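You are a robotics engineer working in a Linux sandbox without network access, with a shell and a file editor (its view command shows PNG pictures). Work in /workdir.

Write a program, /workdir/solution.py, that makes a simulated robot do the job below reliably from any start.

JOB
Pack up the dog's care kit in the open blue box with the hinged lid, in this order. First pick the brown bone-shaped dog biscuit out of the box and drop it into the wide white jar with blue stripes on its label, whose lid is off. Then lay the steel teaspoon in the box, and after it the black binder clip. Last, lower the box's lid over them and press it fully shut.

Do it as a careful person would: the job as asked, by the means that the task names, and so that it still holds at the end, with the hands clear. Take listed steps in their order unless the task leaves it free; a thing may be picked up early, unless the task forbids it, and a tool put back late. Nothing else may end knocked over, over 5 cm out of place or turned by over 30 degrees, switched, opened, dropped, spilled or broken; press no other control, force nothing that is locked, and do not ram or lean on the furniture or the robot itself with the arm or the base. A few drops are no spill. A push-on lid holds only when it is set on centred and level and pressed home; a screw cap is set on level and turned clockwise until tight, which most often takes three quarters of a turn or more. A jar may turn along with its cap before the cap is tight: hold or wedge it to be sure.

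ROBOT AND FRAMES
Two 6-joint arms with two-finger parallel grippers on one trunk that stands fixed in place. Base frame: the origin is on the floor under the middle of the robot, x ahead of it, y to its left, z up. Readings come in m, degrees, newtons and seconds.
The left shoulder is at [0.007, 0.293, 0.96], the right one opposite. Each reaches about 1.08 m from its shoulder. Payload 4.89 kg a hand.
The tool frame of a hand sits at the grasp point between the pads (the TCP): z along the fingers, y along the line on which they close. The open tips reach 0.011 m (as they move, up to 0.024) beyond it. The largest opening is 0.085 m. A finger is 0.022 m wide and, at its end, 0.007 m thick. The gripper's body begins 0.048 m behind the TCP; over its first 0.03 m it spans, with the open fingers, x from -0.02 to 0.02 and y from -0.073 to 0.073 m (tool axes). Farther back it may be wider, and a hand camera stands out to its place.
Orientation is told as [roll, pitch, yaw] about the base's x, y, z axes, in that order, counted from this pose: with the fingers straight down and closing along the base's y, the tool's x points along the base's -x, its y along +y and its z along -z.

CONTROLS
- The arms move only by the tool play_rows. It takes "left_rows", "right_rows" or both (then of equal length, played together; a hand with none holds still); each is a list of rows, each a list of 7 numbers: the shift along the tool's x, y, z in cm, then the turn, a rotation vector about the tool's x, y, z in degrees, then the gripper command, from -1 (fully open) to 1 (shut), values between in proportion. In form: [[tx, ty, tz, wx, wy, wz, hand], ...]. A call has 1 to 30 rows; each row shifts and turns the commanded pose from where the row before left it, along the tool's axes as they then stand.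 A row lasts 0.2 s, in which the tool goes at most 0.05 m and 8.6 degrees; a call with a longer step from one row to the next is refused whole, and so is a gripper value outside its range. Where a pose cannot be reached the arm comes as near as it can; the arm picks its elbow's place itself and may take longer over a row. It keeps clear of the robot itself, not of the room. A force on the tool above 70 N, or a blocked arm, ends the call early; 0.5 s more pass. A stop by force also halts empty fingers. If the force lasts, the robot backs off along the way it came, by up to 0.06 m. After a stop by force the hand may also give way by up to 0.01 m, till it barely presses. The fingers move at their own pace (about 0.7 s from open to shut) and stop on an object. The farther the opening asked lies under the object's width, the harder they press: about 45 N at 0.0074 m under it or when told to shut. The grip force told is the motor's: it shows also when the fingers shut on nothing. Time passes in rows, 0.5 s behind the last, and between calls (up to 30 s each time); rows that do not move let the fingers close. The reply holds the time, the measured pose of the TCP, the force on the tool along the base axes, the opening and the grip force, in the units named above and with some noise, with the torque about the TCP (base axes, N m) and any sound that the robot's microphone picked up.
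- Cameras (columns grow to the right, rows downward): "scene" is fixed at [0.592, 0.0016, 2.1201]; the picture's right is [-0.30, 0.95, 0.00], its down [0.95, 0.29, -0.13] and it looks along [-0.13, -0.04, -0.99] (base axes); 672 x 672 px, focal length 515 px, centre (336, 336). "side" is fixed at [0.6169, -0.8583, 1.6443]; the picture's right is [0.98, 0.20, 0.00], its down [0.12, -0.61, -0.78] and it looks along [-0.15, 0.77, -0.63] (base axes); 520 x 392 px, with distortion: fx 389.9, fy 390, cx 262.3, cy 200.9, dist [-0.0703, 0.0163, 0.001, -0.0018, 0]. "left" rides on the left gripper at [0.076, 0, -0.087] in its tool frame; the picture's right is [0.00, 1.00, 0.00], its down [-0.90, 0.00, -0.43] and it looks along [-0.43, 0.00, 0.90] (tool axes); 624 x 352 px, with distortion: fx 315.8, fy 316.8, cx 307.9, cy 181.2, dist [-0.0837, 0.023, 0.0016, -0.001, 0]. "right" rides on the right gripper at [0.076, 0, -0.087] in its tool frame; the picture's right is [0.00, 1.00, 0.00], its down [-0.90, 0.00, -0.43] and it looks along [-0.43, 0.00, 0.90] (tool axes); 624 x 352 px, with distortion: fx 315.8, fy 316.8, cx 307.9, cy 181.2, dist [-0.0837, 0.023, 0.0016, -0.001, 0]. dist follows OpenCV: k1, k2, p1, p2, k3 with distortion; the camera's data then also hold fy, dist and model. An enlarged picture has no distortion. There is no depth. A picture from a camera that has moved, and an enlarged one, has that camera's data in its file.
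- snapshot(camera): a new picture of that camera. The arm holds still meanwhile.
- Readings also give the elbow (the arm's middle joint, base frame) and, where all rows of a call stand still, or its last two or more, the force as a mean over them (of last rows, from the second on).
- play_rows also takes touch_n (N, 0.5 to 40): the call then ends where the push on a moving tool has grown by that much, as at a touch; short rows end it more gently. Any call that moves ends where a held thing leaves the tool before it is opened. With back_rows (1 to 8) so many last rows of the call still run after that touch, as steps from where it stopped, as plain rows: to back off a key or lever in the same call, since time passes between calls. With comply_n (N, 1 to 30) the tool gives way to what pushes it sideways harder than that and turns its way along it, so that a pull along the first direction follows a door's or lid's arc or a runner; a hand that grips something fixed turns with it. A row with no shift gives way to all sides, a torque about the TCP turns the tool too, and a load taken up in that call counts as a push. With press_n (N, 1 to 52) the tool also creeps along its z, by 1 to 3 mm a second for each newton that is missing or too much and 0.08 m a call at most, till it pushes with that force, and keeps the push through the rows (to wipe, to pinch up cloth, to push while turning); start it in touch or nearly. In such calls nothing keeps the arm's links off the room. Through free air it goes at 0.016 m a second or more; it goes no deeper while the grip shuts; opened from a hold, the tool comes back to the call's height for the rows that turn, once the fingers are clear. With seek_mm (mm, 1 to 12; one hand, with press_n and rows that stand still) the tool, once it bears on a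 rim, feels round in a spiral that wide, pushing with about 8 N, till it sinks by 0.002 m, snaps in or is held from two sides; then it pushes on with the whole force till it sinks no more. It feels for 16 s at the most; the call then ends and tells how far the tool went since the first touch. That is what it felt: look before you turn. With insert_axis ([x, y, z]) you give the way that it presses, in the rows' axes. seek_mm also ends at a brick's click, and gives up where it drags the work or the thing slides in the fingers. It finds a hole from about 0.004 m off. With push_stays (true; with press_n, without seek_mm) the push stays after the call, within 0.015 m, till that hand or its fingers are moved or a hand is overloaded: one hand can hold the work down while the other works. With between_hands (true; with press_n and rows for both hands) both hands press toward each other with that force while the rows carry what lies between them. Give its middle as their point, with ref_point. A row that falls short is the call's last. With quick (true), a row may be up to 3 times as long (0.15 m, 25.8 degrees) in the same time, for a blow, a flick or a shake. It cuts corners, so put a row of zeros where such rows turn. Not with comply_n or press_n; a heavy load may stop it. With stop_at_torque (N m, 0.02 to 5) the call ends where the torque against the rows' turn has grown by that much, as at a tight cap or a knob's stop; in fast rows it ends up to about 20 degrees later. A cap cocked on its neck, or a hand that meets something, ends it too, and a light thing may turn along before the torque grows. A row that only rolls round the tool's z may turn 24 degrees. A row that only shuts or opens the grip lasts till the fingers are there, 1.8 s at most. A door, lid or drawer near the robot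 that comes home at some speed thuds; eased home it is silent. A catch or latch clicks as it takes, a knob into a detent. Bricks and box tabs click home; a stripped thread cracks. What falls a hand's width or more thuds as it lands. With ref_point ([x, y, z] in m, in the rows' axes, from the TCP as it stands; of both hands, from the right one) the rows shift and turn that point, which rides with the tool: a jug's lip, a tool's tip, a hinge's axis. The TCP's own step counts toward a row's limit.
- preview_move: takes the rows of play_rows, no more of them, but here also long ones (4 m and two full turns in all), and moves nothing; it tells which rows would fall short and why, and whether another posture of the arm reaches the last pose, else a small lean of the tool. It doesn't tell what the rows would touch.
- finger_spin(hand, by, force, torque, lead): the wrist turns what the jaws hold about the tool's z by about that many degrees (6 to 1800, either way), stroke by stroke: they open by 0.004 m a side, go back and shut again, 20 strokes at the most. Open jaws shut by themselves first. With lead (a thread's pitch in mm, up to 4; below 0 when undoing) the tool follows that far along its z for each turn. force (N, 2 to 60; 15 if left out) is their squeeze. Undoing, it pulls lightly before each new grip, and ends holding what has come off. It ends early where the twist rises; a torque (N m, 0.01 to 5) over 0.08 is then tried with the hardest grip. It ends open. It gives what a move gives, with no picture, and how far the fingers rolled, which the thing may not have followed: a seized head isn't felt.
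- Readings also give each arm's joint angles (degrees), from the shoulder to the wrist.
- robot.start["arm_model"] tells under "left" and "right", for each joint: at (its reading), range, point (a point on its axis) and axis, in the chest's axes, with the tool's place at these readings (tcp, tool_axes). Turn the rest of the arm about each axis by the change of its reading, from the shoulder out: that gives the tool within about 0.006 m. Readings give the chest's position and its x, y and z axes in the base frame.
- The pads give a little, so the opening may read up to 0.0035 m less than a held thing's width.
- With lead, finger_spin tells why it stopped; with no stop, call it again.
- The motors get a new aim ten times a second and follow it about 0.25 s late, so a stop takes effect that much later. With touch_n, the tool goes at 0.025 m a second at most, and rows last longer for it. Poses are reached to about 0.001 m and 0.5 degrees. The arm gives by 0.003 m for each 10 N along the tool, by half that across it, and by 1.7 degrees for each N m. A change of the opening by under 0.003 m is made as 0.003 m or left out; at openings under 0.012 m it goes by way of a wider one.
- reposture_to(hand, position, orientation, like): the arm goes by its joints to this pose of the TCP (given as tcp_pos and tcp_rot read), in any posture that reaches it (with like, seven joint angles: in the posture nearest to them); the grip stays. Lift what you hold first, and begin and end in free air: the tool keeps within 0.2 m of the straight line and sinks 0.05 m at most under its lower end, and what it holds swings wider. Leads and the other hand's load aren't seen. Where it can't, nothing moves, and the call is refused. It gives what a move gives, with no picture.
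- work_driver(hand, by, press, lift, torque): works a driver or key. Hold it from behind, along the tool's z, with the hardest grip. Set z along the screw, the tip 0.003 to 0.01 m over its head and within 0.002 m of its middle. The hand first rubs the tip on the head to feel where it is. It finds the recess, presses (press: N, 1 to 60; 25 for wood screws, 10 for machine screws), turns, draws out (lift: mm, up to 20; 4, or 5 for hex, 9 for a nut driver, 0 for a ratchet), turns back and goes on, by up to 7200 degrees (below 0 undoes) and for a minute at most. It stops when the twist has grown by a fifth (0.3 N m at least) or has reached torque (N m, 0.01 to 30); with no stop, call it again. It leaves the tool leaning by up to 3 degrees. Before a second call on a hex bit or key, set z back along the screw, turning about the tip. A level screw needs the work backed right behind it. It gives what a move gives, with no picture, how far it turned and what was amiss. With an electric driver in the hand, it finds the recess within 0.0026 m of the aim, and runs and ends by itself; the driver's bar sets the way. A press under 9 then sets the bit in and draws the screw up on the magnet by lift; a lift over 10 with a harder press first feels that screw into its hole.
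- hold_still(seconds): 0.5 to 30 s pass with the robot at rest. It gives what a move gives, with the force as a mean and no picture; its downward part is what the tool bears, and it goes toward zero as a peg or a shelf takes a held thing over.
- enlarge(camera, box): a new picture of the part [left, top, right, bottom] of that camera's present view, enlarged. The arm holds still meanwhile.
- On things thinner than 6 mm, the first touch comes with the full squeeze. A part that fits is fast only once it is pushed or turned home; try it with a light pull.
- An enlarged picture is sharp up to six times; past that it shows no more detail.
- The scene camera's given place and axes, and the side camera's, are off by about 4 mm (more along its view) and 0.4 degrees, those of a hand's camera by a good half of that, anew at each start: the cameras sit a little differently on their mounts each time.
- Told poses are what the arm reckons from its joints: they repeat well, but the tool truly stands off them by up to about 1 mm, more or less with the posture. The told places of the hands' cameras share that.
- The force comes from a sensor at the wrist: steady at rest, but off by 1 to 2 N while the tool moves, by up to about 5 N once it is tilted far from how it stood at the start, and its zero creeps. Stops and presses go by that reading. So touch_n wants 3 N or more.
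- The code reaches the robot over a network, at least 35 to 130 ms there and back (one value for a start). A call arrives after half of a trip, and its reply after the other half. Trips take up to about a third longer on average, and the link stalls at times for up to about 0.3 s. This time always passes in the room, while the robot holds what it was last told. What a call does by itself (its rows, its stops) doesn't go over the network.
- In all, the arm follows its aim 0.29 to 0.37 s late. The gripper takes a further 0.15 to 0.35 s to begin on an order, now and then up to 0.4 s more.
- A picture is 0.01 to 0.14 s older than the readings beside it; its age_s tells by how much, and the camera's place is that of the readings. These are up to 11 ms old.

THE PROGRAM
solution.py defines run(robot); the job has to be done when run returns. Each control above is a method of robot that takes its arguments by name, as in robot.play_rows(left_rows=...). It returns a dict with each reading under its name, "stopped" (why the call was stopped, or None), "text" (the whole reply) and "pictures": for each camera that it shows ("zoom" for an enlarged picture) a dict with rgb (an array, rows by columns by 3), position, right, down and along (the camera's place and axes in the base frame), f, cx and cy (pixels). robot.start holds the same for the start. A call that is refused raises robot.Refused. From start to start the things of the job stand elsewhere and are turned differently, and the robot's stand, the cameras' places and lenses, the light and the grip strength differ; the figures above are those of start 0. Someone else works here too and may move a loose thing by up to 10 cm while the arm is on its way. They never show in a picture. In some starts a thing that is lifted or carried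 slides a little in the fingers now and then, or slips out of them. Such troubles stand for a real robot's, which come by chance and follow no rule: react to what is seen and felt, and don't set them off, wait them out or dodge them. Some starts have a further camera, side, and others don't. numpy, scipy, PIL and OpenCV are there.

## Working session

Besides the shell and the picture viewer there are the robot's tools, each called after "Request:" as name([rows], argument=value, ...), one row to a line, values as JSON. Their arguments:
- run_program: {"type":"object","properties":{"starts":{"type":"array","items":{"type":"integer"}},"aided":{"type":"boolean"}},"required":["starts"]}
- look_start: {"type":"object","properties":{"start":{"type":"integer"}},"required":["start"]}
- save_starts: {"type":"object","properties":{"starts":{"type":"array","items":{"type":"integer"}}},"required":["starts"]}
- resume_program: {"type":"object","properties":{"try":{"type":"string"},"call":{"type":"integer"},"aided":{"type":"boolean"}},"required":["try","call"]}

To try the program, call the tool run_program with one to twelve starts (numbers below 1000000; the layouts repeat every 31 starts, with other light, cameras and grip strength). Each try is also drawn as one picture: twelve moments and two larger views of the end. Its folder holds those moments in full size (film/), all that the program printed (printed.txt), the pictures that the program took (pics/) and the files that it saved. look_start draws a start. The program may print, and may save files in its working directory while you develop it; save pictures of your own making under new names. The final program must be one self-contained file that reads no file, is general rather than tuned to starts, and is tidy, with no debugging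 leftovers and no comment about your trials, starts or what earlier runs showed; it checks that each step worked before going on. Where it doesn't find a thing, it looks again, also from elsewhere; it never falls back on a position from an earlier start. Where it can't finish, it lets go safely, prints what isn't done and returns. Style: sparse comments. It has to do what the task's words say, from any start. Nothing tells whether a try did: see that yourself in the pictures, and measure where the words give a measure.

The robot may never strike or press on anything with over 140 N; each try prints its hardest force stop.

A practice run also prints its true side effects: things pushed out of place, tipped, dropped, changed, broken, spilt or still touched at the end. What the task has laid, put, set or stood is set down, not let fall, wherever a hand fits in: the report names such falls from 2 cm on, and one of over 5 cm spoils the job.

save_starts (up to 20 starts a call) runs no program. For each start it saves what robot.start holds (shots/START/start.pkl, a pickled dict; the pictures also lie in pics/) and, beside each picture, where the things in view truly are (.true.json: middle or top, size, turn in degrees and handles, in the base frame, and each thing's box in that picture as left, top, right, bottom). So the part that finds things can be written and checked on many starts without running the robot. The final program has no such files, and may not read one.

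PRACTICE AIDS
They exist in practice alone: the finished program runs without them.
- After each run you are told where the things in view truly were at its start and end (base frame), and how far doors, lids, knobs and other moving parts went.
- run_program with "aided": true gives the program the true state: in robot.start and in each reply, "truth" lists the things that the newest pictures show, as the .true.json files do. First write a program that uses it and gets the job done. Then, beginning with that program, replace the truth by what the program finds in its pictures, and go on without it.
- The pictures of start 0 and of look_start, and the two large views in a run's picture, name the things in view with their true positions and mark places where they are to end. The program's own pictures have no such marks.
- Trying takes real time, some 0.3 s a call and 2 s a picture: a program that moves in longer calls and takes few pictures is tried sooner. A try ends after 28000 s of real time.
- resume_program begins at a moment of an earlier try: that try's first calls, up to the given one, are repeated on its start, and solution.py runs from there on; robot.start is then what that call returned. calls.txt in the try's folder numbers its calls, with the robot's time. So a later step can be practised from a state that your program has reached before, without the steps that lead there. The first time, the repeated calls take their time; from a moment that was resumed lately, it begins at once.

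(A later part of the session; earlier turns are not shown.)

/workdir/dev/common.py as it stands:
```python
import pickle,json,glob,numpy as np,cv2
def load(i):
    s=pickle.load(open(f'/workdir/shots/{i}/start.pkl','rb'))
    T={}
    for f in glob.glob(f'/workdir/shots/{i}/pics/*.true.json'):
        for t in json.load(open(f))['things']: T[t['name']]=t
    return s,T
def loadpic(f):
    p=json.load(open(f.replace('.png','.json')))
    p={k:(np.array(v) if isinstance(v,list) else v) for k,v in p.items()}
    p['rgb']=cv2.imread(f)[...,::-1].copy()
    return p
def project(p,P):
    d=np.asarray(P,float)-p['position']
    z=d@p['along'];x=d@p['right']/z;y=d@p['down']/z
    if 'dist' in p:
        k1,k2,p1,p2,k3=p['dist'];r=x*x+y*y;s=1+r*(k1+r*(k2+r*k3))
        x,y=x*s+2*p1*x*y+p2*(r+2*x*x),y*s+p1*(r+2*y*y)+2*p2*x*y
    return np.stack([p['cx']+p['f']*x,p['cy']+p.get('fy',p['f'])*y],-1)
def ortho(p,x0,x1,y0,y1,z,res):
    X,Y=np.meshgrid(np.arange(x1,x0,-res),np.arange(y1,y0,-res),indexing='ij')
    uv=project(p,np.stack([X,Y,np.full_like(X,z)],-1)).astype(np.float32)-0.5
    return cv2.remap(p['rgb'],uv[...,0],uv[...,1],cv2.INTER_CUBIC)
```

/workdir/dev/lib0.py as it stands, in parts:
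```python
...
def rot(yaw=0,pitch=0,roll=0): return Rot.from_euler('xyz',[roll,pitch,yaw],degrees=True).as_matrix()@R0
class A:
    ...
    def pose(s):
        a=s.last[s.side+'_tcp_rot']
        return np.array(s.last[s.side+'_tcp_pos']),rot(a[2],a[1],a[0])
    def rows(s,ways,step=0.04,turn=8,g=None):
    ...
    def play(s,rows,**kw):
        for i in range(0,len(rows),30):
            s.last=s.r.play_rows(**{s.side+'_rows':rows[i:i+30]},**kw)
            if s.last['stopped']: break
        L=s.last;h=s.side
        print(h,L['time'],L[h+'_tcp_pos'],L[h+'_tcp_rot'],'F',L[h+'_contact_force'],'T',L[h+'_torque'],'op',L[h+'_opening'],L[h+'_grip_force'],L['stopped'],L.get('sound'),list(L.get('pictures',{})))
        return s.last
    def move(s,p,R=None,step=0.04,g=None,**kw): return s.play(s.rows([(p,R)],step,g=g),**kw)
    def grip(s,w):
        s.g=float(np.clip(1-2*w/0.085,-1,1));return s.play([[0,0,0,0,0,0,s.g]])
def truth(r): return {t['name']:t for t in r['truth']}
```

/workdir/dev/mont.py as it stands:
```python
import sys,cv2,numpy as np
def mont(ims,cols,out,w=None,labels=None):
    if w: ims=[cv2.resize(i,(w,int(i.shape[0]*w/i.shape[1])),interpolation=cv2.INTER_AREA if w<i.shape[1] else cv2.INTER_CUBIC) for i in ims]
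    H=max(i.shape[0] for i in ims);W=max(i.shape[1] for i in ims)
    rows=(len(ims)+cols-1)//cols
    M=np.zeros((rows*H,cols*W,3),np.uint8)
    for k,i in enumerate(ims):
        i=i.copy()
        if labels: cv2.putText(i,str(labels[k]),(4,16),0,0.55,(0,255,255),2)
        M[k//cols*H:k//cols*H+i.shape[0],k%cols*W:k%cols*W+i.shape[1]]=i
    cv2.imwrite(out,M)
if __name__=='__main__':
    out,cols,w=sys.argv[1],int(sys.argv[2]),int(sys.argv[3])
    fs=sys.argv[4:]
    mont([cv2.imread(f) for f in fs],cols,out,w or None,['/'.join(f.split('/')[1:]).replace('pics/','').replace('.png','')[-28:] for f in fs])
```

View /tmp/a.png

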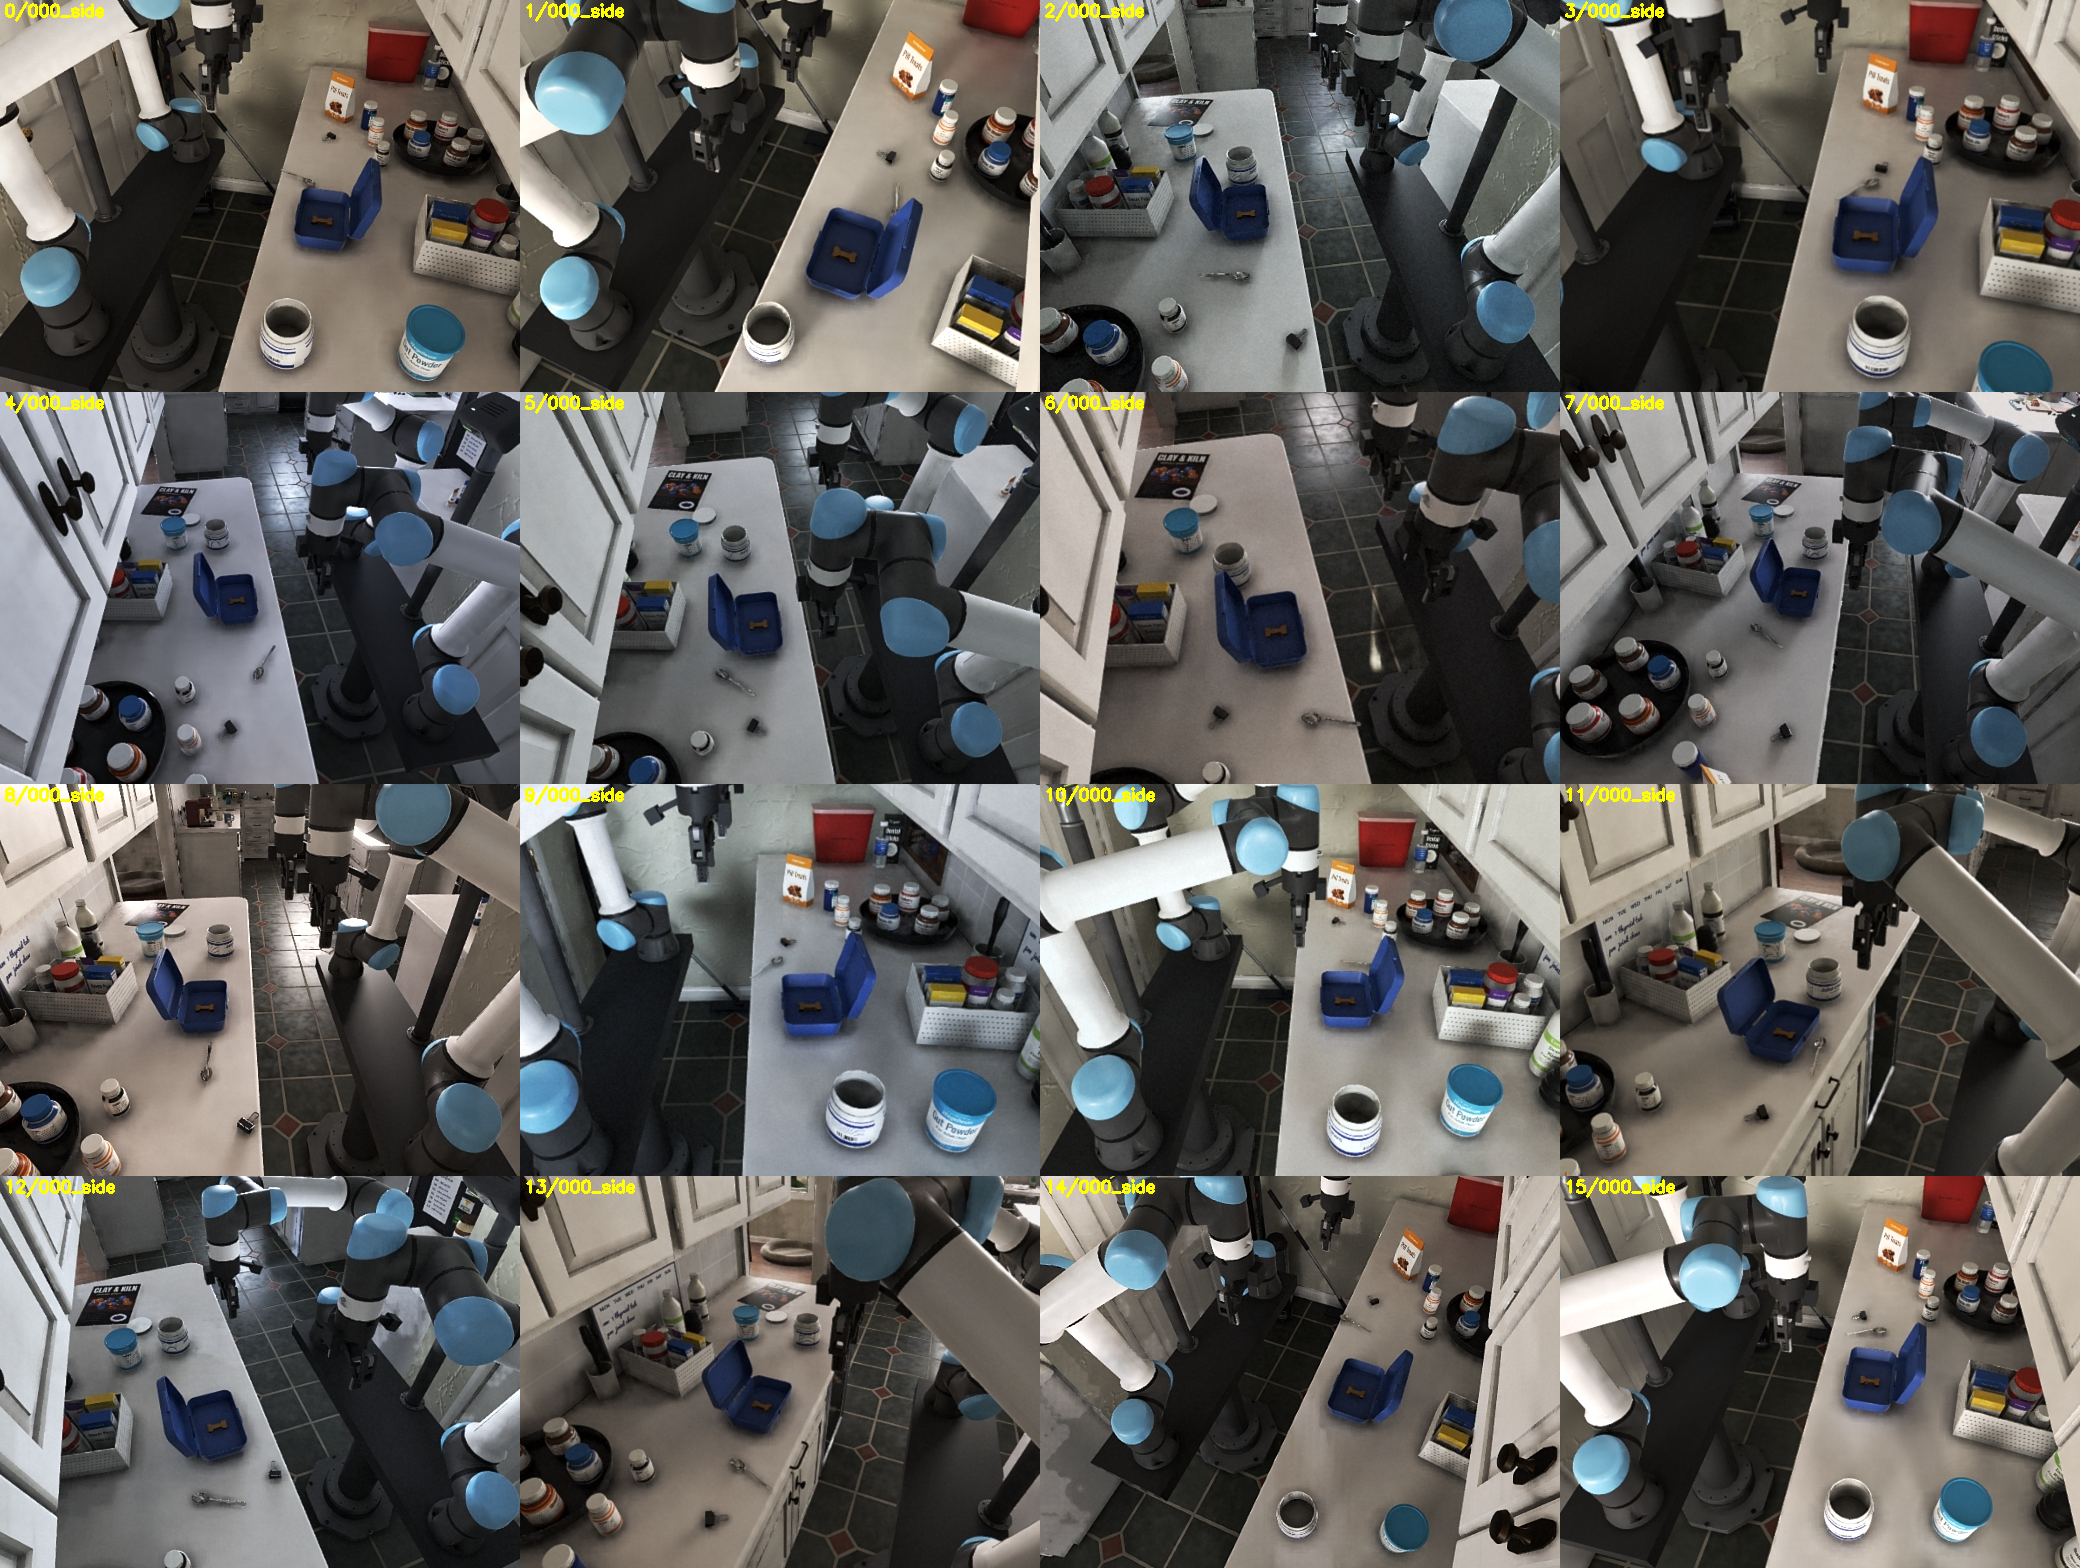

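```bash
cd /workdir; cat >> dev/common.py <<'E'
def ray(p,u,v):
    K=np.array([[p['f'],0,p['cx']],[0,p.get('fy',p['f']),p['cy']],[0,0,1.]])
    x,y=cv2.undistortPoints(np.array([[[u,v]]],float),K,np.array(p.get('dist',[0,0,0,0,0]),float))[0,0]
    return p['along']+x*p['right']+y*p['down']
E
python3 - <<'E'
import sys; sys.path.insert(0,'dev')
from common import *
from mont import mont
obs=[(13,'side',195,60),(4,'side',100,228),(12,'side',52,200),(11,'side',100,65),(14,'side',425,250),(9,'side',450,95),(8,'side',60,95),(20,'scene',400,1),(10,'side',470,85)]
A=[];b=[]
for i,c,u,v in obs:
    s,T=load(i);p=s['pictures'][c];d=ray(p,u,v);o=p['position'].copy();o[0]-=T['dog biscuit']['centre'][0]
    n=np.array([d[2],-d[0]]);n/=np.linalg.norm(n);A.append(n);b.append(n@o[[0,2]])
A=np.array(A);b=np.array(b)
k=[0,1,2,3,4,5,6,8]
x=np.linalg.lstsq(A[k],b[k],rcond=None)[0];print(x,A@x-b)
ims=[]
for i,c in [(13,'side'),(4,'side'),(12,'side'),(14,'side'),(7,'side'),(0,'scene'),(19,'scene'),(4,'scene')]:
    s,T=load(i);p=s['pictures'][c];im=p['rgb'][...,::-1].copy();bx=T['dog biscuit']['centre'][0]
    for y in np.arange(-0.6,0.45,0.03):
        uv=project(p,[bx+x[0],y,x[1]]);cv2.circle(im,tuple(int(a) for a in uv),2,(0,0,255),-1)
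    ims.append(im)
mont(ims,4,'/tmp/a.png',w=500)
E
```

```text
[0.22231285 1.38737125] [-0.02192799  0.00368207  0.02123386  0.03397445 -0.01237596 -0.03743547
 -0.00361437 -0.03843666  0.01687559]
```

View /tmp/a.png

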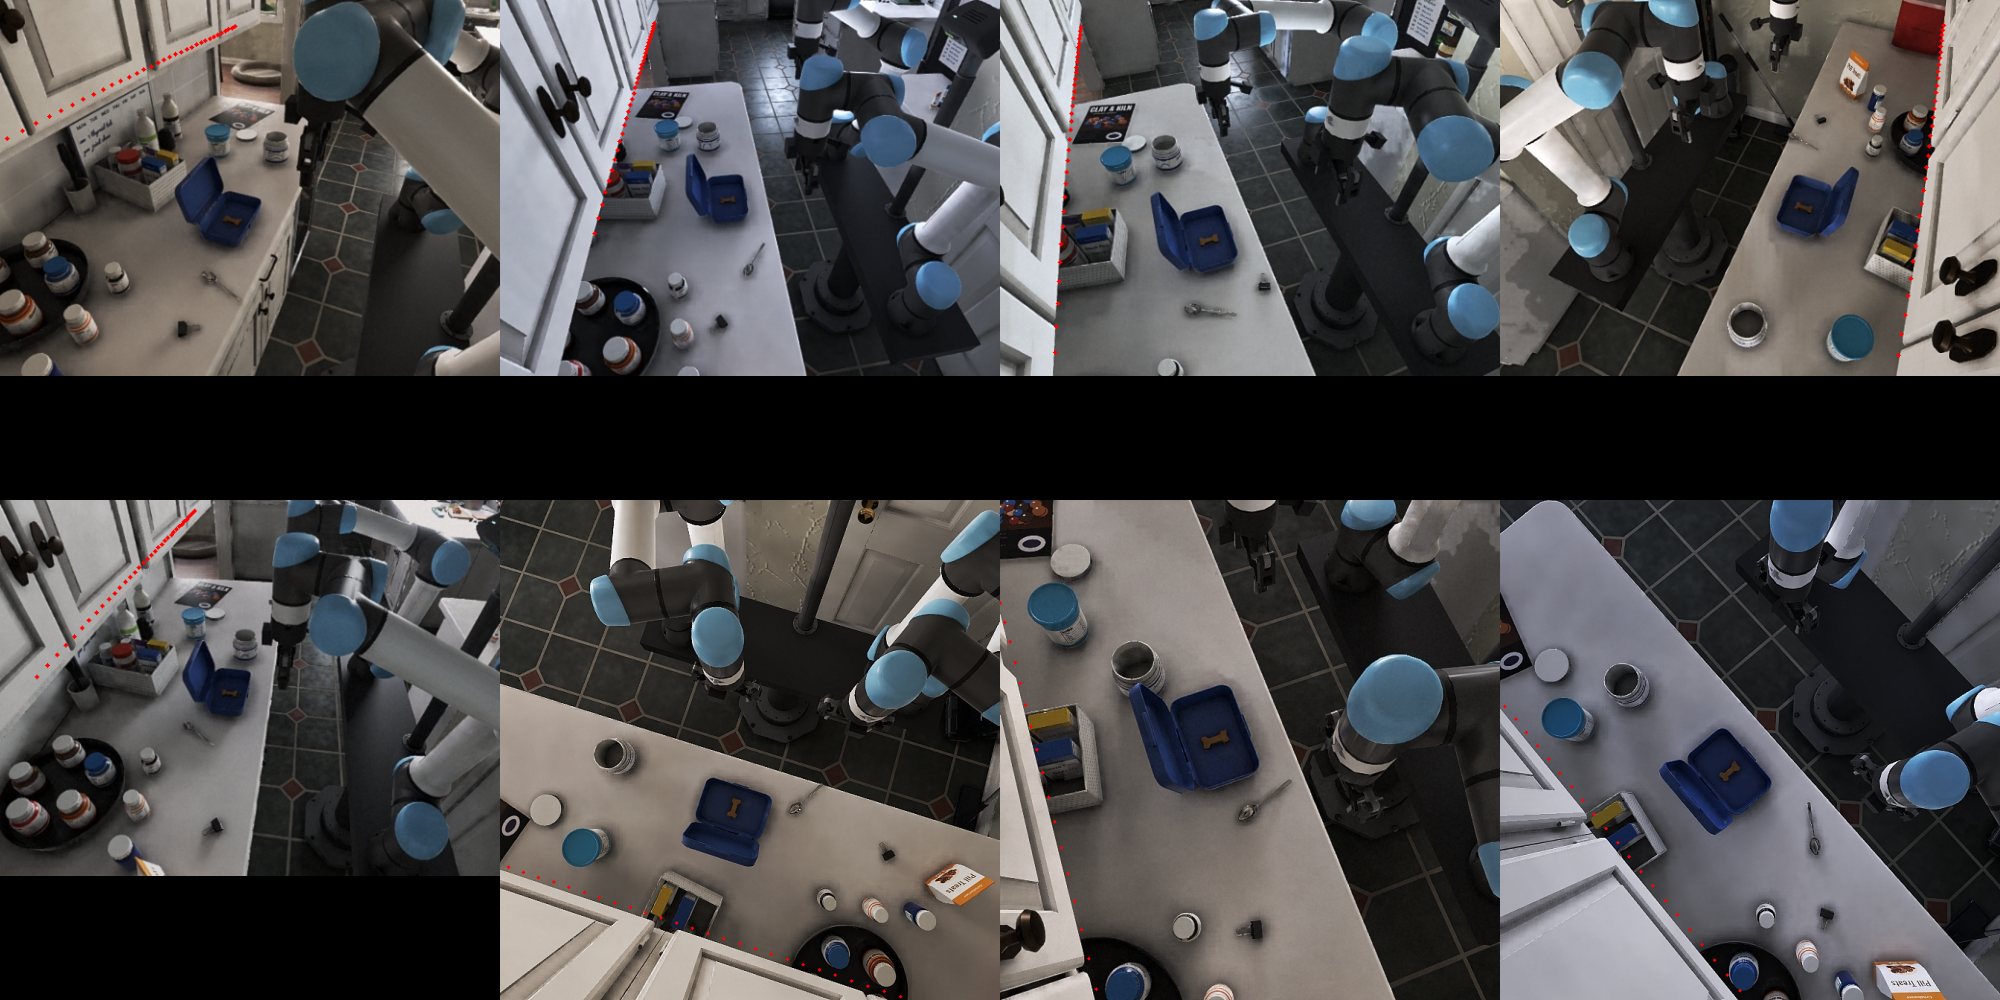

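```bash
cd /workdir; cat > dev/e4.py <<'E'
def G(w): return float(np.clip(1-2*w/0.085,-1,1))
def tip(w): return 0.011+np.sqrt(0.0575**2-(w/2-0.0057)**2)-0.044
def wrap(a,m=180): return (a+m/2)%m-m/2
def extra(r): return [l for l in r['text'].split('\n') if not l.startswith(('left_','right_','chest','time','left joints','right joints'))]
def run(robot):
    T=truth(robot.start)
    R=A(robot,'right');L=A(robot,'left')
    def look(c):
        r=robot.snapshot(camera=c);T.update(truth(r));return T
    b=np.array(T['dog biscuit']['centre']);bx,by=b[:2]
    L.move([0.45,0.35,1.25],rot())
    R.move([0.45,-0.35,1.25],rot())
    look('scene');look('left');look('right')
    def hover(H,name,f,w):
        for k in range(4):
            p,yaw=f(T[name])
            H.move([*p,1.15],rot(yaw),g=G(w)) if k==0 else H.move([*H.pose()[0][:2],1.04])
            H.move([*p,1.04],rot(yaw),g=G(w));look(H.side)
            if np.linalg.norm(f(T[name])[0]-p)>0.003: print('MOVED high',name,p,T[name]);continue
            H.move([*p,0.975],rot(yaw));look(H.side)
            if np.linalg.norm(f(T[name])[0]-p)>0.003: print('MOVED low',name,p,T[name]);continue
            H.move([*p,0.958],rot(yaw),step=0.005,touch_n=3)
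            H.move([*p,0.93],rot(yaw),step=0.002,touch_n=3)
            q=H.pose()[0]
            H.move(q+[0,0,0.001+tip(0.012 if name=='teaspoon' else 0.028)-tip(w)]);look(H.side)
            if np.linalg.norm(f(T[name])[0]-p)>0.003: print('MOVED end',name,p,T[name]);continue
            return
    hover(R,'dog biscuit',lambda t:(np.array(t['centre'][:2]),wrap(t['yaw'])),0.038)
    R.grip(0.026)
    p=R.pose()[0]
    R.move([p[0],p[1],1.08],step=0.02);look('right')
    j=np.array(T['chew jar']['centre'])
    R.move([j[0],j[1],1.08],rot(),step=0.03);look('right')
    j=np.array(T['chew jar']['centre'])
    R.move([j[0],j[1],1.055],rot(),step=0.02);look('right')
    R.move([j[0],j[1],1.005],rot(),step=0.005,touch_n=3);look('right')
    print(extra(R.grip(0.033)))
    R.move([j[0],j[1],1.06],rot(),step=0.02)
    R.move([j[0]+0.05,j[1],1.10],rot(),g=-1);look('right');print(T['dog biscuit'])
    R.move([0.45,-0.35,1.2],rot())
    hover(L,'teaspoon',lambda t:(np.array(t['centre'][:2])*0.5+0.5*np.array(t['handles'][0][:2]),wrap(t['yaw'])),0.025)
    L.grip(0);look('left')
    p=L.pose()[0];z0=p[2];yaw=L.last['left_tcp_rot'][2]
    L.move([p[0],p[1],1.02],step=0.02);look('left');print(T['teaspoon'])
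    yaw=90*np.sign(yaw)
    L.move([p[0],p[1],1.15],step=0.03)
    L.move([bx+0.02,by,1.15],rot(yaw),step=0.03)
    L.move([bx+0.02,by,1.0],rot(yaw),step=0.03);look('left');print(T['teaspoon'])
    L.move([bx+0.02,by,z0+0.015],rot(yaw),step=0.005,touch_n=4)
    L.move([bx+0.02,by,z0-0.005],rot(yaw),step=0.002,touch_n=4)
    L.move(L.pose()[0]+[0,0,0.001])
    print(extra(L.grip(0.02)));look('left')
    L.move([bx+0.02,by,1.0],step=0.01)
    L.move([bx-0.02,by,1.15]);look('left');print(T['teaspoon'])
    hover(L,'bag clip',lambda t:(np.array(t['centre'][:2])+0.012*np.array([-np.sin(np.radians(t['yaw'])),np.cos(np.radians(t['yaw']))])*SIGN,wrap(t['yaw']+90)),0.046)
    L.grip(0.024);look('left')
    p=L.pose()[0];z0=p[2]
    L.move([p[0],p[1],1.02],step=0.02);look('left');print(T['bag clip'])
    L.move([p[0],p[1],1.15],step=0.03)
    L.move([bx-0.02,by,1.15],rot(0),step=0.03)
    L.move([bx-0.02,by,1.0],rot(0),step=0.03);look('left')
    L.move([bx-0.02,by,z0+0.015],step=0.005,touch_n=4)
    L.move([bx-0.02,by,z0-0.005],step=0.002,touch_n=4)
    L.move(L.pose()[0]+[0,0,0.001])
    print(extra(L.grip(0.042)))
    L.move([bx-0.02,by,1.0],step=0.01)
    L.move([bx-0.02,by,1.12],g=-1);look('left');print(T['bag clip'])
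    L.move([0.45,0.35,1.2],rot())
    P=np.array(T['lunch box lid']['pivot'])
    def fork(th,back=0):
        t=np.radians(th);u=np.array([-np.cos(t),0,np.sin(t)]);n=np.array([np.sin(t),0,np.cos(t)])
        ph=np.clip(90-th,0,50);f=np.radians(ph)
        d=np.array([np.sin(f),0,-np.cos(f)]);c=np.array([np.cos(f),0,np.sin(f)])
        w=0.05;depth=np.interp(th,[10,60],[0.013,0.03])
        p=P+0.147*u+c*(w/2-np.interp(th,[20,70],[0.001,0.007]))+d*(depth-tip(w)-back)
        return p,Rot.from_euler('y',-ph,degrees=True).as_matrix()@rot(90)
    R.move(*fork(105,0.06),g=G(0.05));look('right')
    R.move(*fork(105),step=0.005,touch_n=4);look('right')
    for th in [(105,80),(80,60),(60,40),(40,20),(20,7)]:
        R.play(R.rows([fork(t) for t in np.linspace(*th,11)[1:]]));r=robot.snapshot(camera='side');print(truth(r).get('lunch box lid'),extra(R.last))
        look('right')
    R.move(*fork(7,0.03),step=0.003);print(extra(R.last));look('right');print(T['lunch box lid'])
    R.move(*fork(7,0.12))
    R.move([bx-0.045,by,1.1],rot(),g=1);look('right')
    R.move([bx-0.045,by,1.04],rot())
    R.move([bx-0.045,by,1.0],rot(),step=0.003,touch_n=4);print(truth(R.last)['lunch box lid'])
    for f in [8,15,25,35,45]:
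        r=R.play([[0,0,0,0,0,0,1]]*6,press_n=f);print(f,extra(r),truth(r)['lunch box lid']['now'])
    R.move([bx-0.045,by,1.12],rot(),g=-1);look('right');print(T['lunch box lid'])
    R.move([0.45,-0.35,1.2],rot());look('scene')
SIGN=-1
E
cat dev/lib0.py dev/e4.py > solution.py
python3 - <<'E'
import sys; sys.path.insert(0,'dev')
from common import *
from mont import mont
ims=[]
for i in [0,1,2,3,5,6,11,17]:
    s,T=load(i);t=T['bag clip'];c=t['centre']
    im=ortho(s['pictures']['scene'],c[0]-.06,c[0]+.06,c[1]-.06,c[1]+.06,0.923,0.0005)[...,::-1].copy()
    a=np.radians(t['yaw']);d=np.array([-np.sin(a),np.cos(a)])
    cv2.line(im,(120,120),(int(120-d[1]*80),int(120-d[0]*80)),(0,0,255),1);ims.append(im)
mont(ims,4,'/tmp/a.png')
E
```

```text
(no output)
```

View /tmp/a.png

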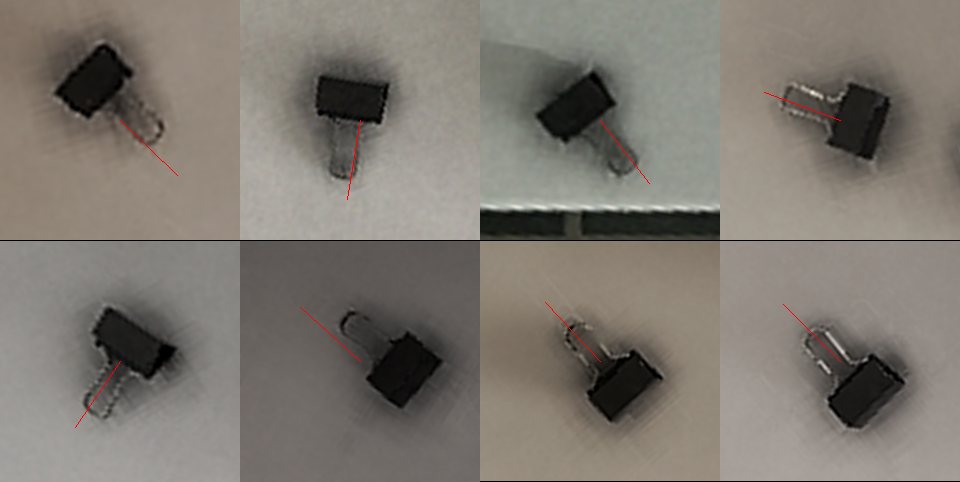

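```bash
cd /workdir; sed -i 's/+0.012\*np.array/+0.014*np.array/' dev/e4.py; cat dev/lib0.py dev/e4.py > solution.py
```

```text
(no output)
```

Request:
run_program(starts=[0], aided=true)

```text
start 0: the program ran to its end; ended at 148 s after 113 calls; force stops 0; side effects: none; picture: runs/007_start0/film.png
truly, at the start (base frame, m): dog biscuit middle [0.62, -0.04, 0.925], turned 0.0 degrees; chew jar middle [0.579, -0.431, 0.966], turned -141.0 degrees; teaspoon middle [0.525, 0.165, 0.922], turned -32.0 degrees; lunch box top [0.62, -0.04, 0.919], turned -90.0 degrees; bag clip middle [0.604, 0.44, 0.923], turned 136.0 degrees; lunch box lid middle [0.732, -0.04, 1.025], turned to 105.0 degrees (shut 0.0, open 105.0)
truly, at the end (base frame, m): dog biscuit middle [0.578, -0.426, 0.925], turned 2.0 degrees; chew jar middle [0.579, -0.431, 0.966], turned -141.0 degrees; teaspoon middle [0.641, -0.049, 0.926], turned -90.0 degrees; lunch box top [0.621, -0.04, 0.919], turned -90.0 degrees; bag clip middle [0.587, -0.04, 0.927], turned 90.0 degrees; lunch box lid middle [0.618, -0.04, 0.982], turned to -0.0 degrees (shut 0.0, open 105.0); treat pouch middle [0.635, 0.63, 1.005], turned -40.0 degrees; lid middle [0.75, 0.56, 1.014], turned 60.0 degrees; supplement bottle middle [0.775, 0.44, 0.965], turned -10.0 degrees; supplement bottle middle [0.79, 0.3, 0.957], turned -20.0 degrees; pill vial middle [0.75, 0.56, 0.966], turned 60.0 degrees; lunch box middle [0.621, -0.04, 0.936], turned -90.0 degrees
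truly, parts that move: lunch box lid turns from 0 (shut) to 105 (open) degrees: 105 at the start, -0 to 105 on the way, -0 at the end; pill drawer slides from 0 (shut) to 410 (open) mm: 0 at the start, 0 to 0 on the way, 0 at the end; turntable tray turns from 0 (shut) to 360 (open) degrees: 0 at the start, 0 to 0 on the way, 0 at the end
re': [0.62, -0.04, 0.988], 'handles': [[0.549, -0.04, 0.978]], 'moves': 'turns', 'axis': [0.0, 1.0, 0.0], 'pivot': [0.691, -0.04, 0.96], 'now': 4.9, 'shut_open': [0.0, 105.0]} []
right 124.7 [0.532, -0.0403, 1.0202] [-49.9, -0.1, 90.3] F [1.3, -1.3, -0.6] T [0.09, -0.01, 0.13] op 0.0504 0.1 None None []
[]
{'name': 'lunch box lid', 'centre': [0.619, -0.04, 0.985], 'handles': [[0.549, -0.04, 0.972]], 'moves': 'turns', 'axis': [0.0, 1.0, 0.0], 'pivot': [0.691, -0.04, 0.959], 'now': 2.6, 'shut_open': [0.0, 105.0]}
right 126.1 [0.4618, -0.0406, 1.0775] [-50.1, -0.2, 89.8] F [1.4, -0.6, -1.1] T [0.02, -0.01, 0.06] op 0.0504 0.0 None None []
right 129.4 [0.5751, -0.0397, 1.1005] [-0.1, 0.0, 0.0] F [-0.4, 0.3, 0.5] T [-0.06, -0.06, 0.0] op 0.0 34.3 None None []
right 130.6 [0.5755, -0.0392, 1.0397] [-0.1, 0.0, 0.0] F [-0.2, 0.3, 0.7] T [-0.05, -0.05, 0.02] op 0.0 34.3 None None []
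right 133.3 [0.5754, -0.0402, 1.0182] [0.0, -0.1, 0.0] F [0.1, -0.1, 2.9] T [0.0, -0.01, 0.01] op 0.0 34.9 stopped in row 11 (right hand): the force on the tool changed by as much as was asked; the commanded pose now lies on the row's line, as far along as the tool got None []
{'name': 'lunch box lid', 'centre': [0.619, -0.04, 0.985], 'handles': [[0.549, -0.04, 0.971]], 'moves': 'turns', 'axis': [0.0, 1.0, 0.0], 'pivot': [0.691, -0.04, 0.96], 'now': 2.3, 'shut_open': [0.0, 105.0]}
right 135.2 [0.5751, -0.0401, 1.0167] [0.0, 0.0, 0.0] F [-0.7, -0.6, 7.1] T [-0.01, 0.01, 0.0] op 0.0 35.1 None None []
8 [] 1.7
right 137.1 [0.5752, -0.0401, 1.0131] [0.0, -0.2, 0.0] F [-1.8, -0.9, 14.9] T [-0.11, 0.06, 0.0] op 0.0 35.0 None None []
15 ['heard: click'] -0.0
right 139.0 [0.5752, -0.0401, 1.013] [0.0, -0.3, 0.0] F [-3.3, -2.3, 25.5] T [-0.06, 0.08, 0.02] op 0.0 35.2 None None []
25 [] -0.0
right 141.0 [0.5752, -0.0401, 1.0129] [0.1, -0.4, 0.0] F [-4.0, -2.8, 35.7] T [-0.11, 0.18, 0.03] op 0.0 34.6 None None []
35 [] -0.0
right 142.9 [0.5752, -0.0401, 1.0128] [0.1, -0.4, 0.0] F [-5.1, -3.6, 44.5] T [-0.11, 0.21, 0.0] op 0.0 34.3 None None []
45 [] -0.0
right 144.9 [0.5758, -0.0398, 1.0998] [-0.1, 0.3, 0.0] F [0.0, 0.1, 0.5] T [-0.03, 0.0, 0.0] op 0.0852 0.1 None None []
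{'name': 'lunch box lid', 'centre': [0.618, -0.04, 0.982], 'handles': [[0.549, -0.04, 0.965]], 'moves': 'turns', 'axis': [0.0, 1.0, 0.0], 'pivot': [0.692, -0.04, 0.959], 'now': -0.0, 'shut_open': [0.0, 105.0]}
right 147.5 [0.4495, -0.3509, 1.1986] [0.2, -0.2, 0.1] F [0.3, 0.1, 0.5] T [-0.02, 0.03, 0.0] op 0.0852 0.1 None None []
```

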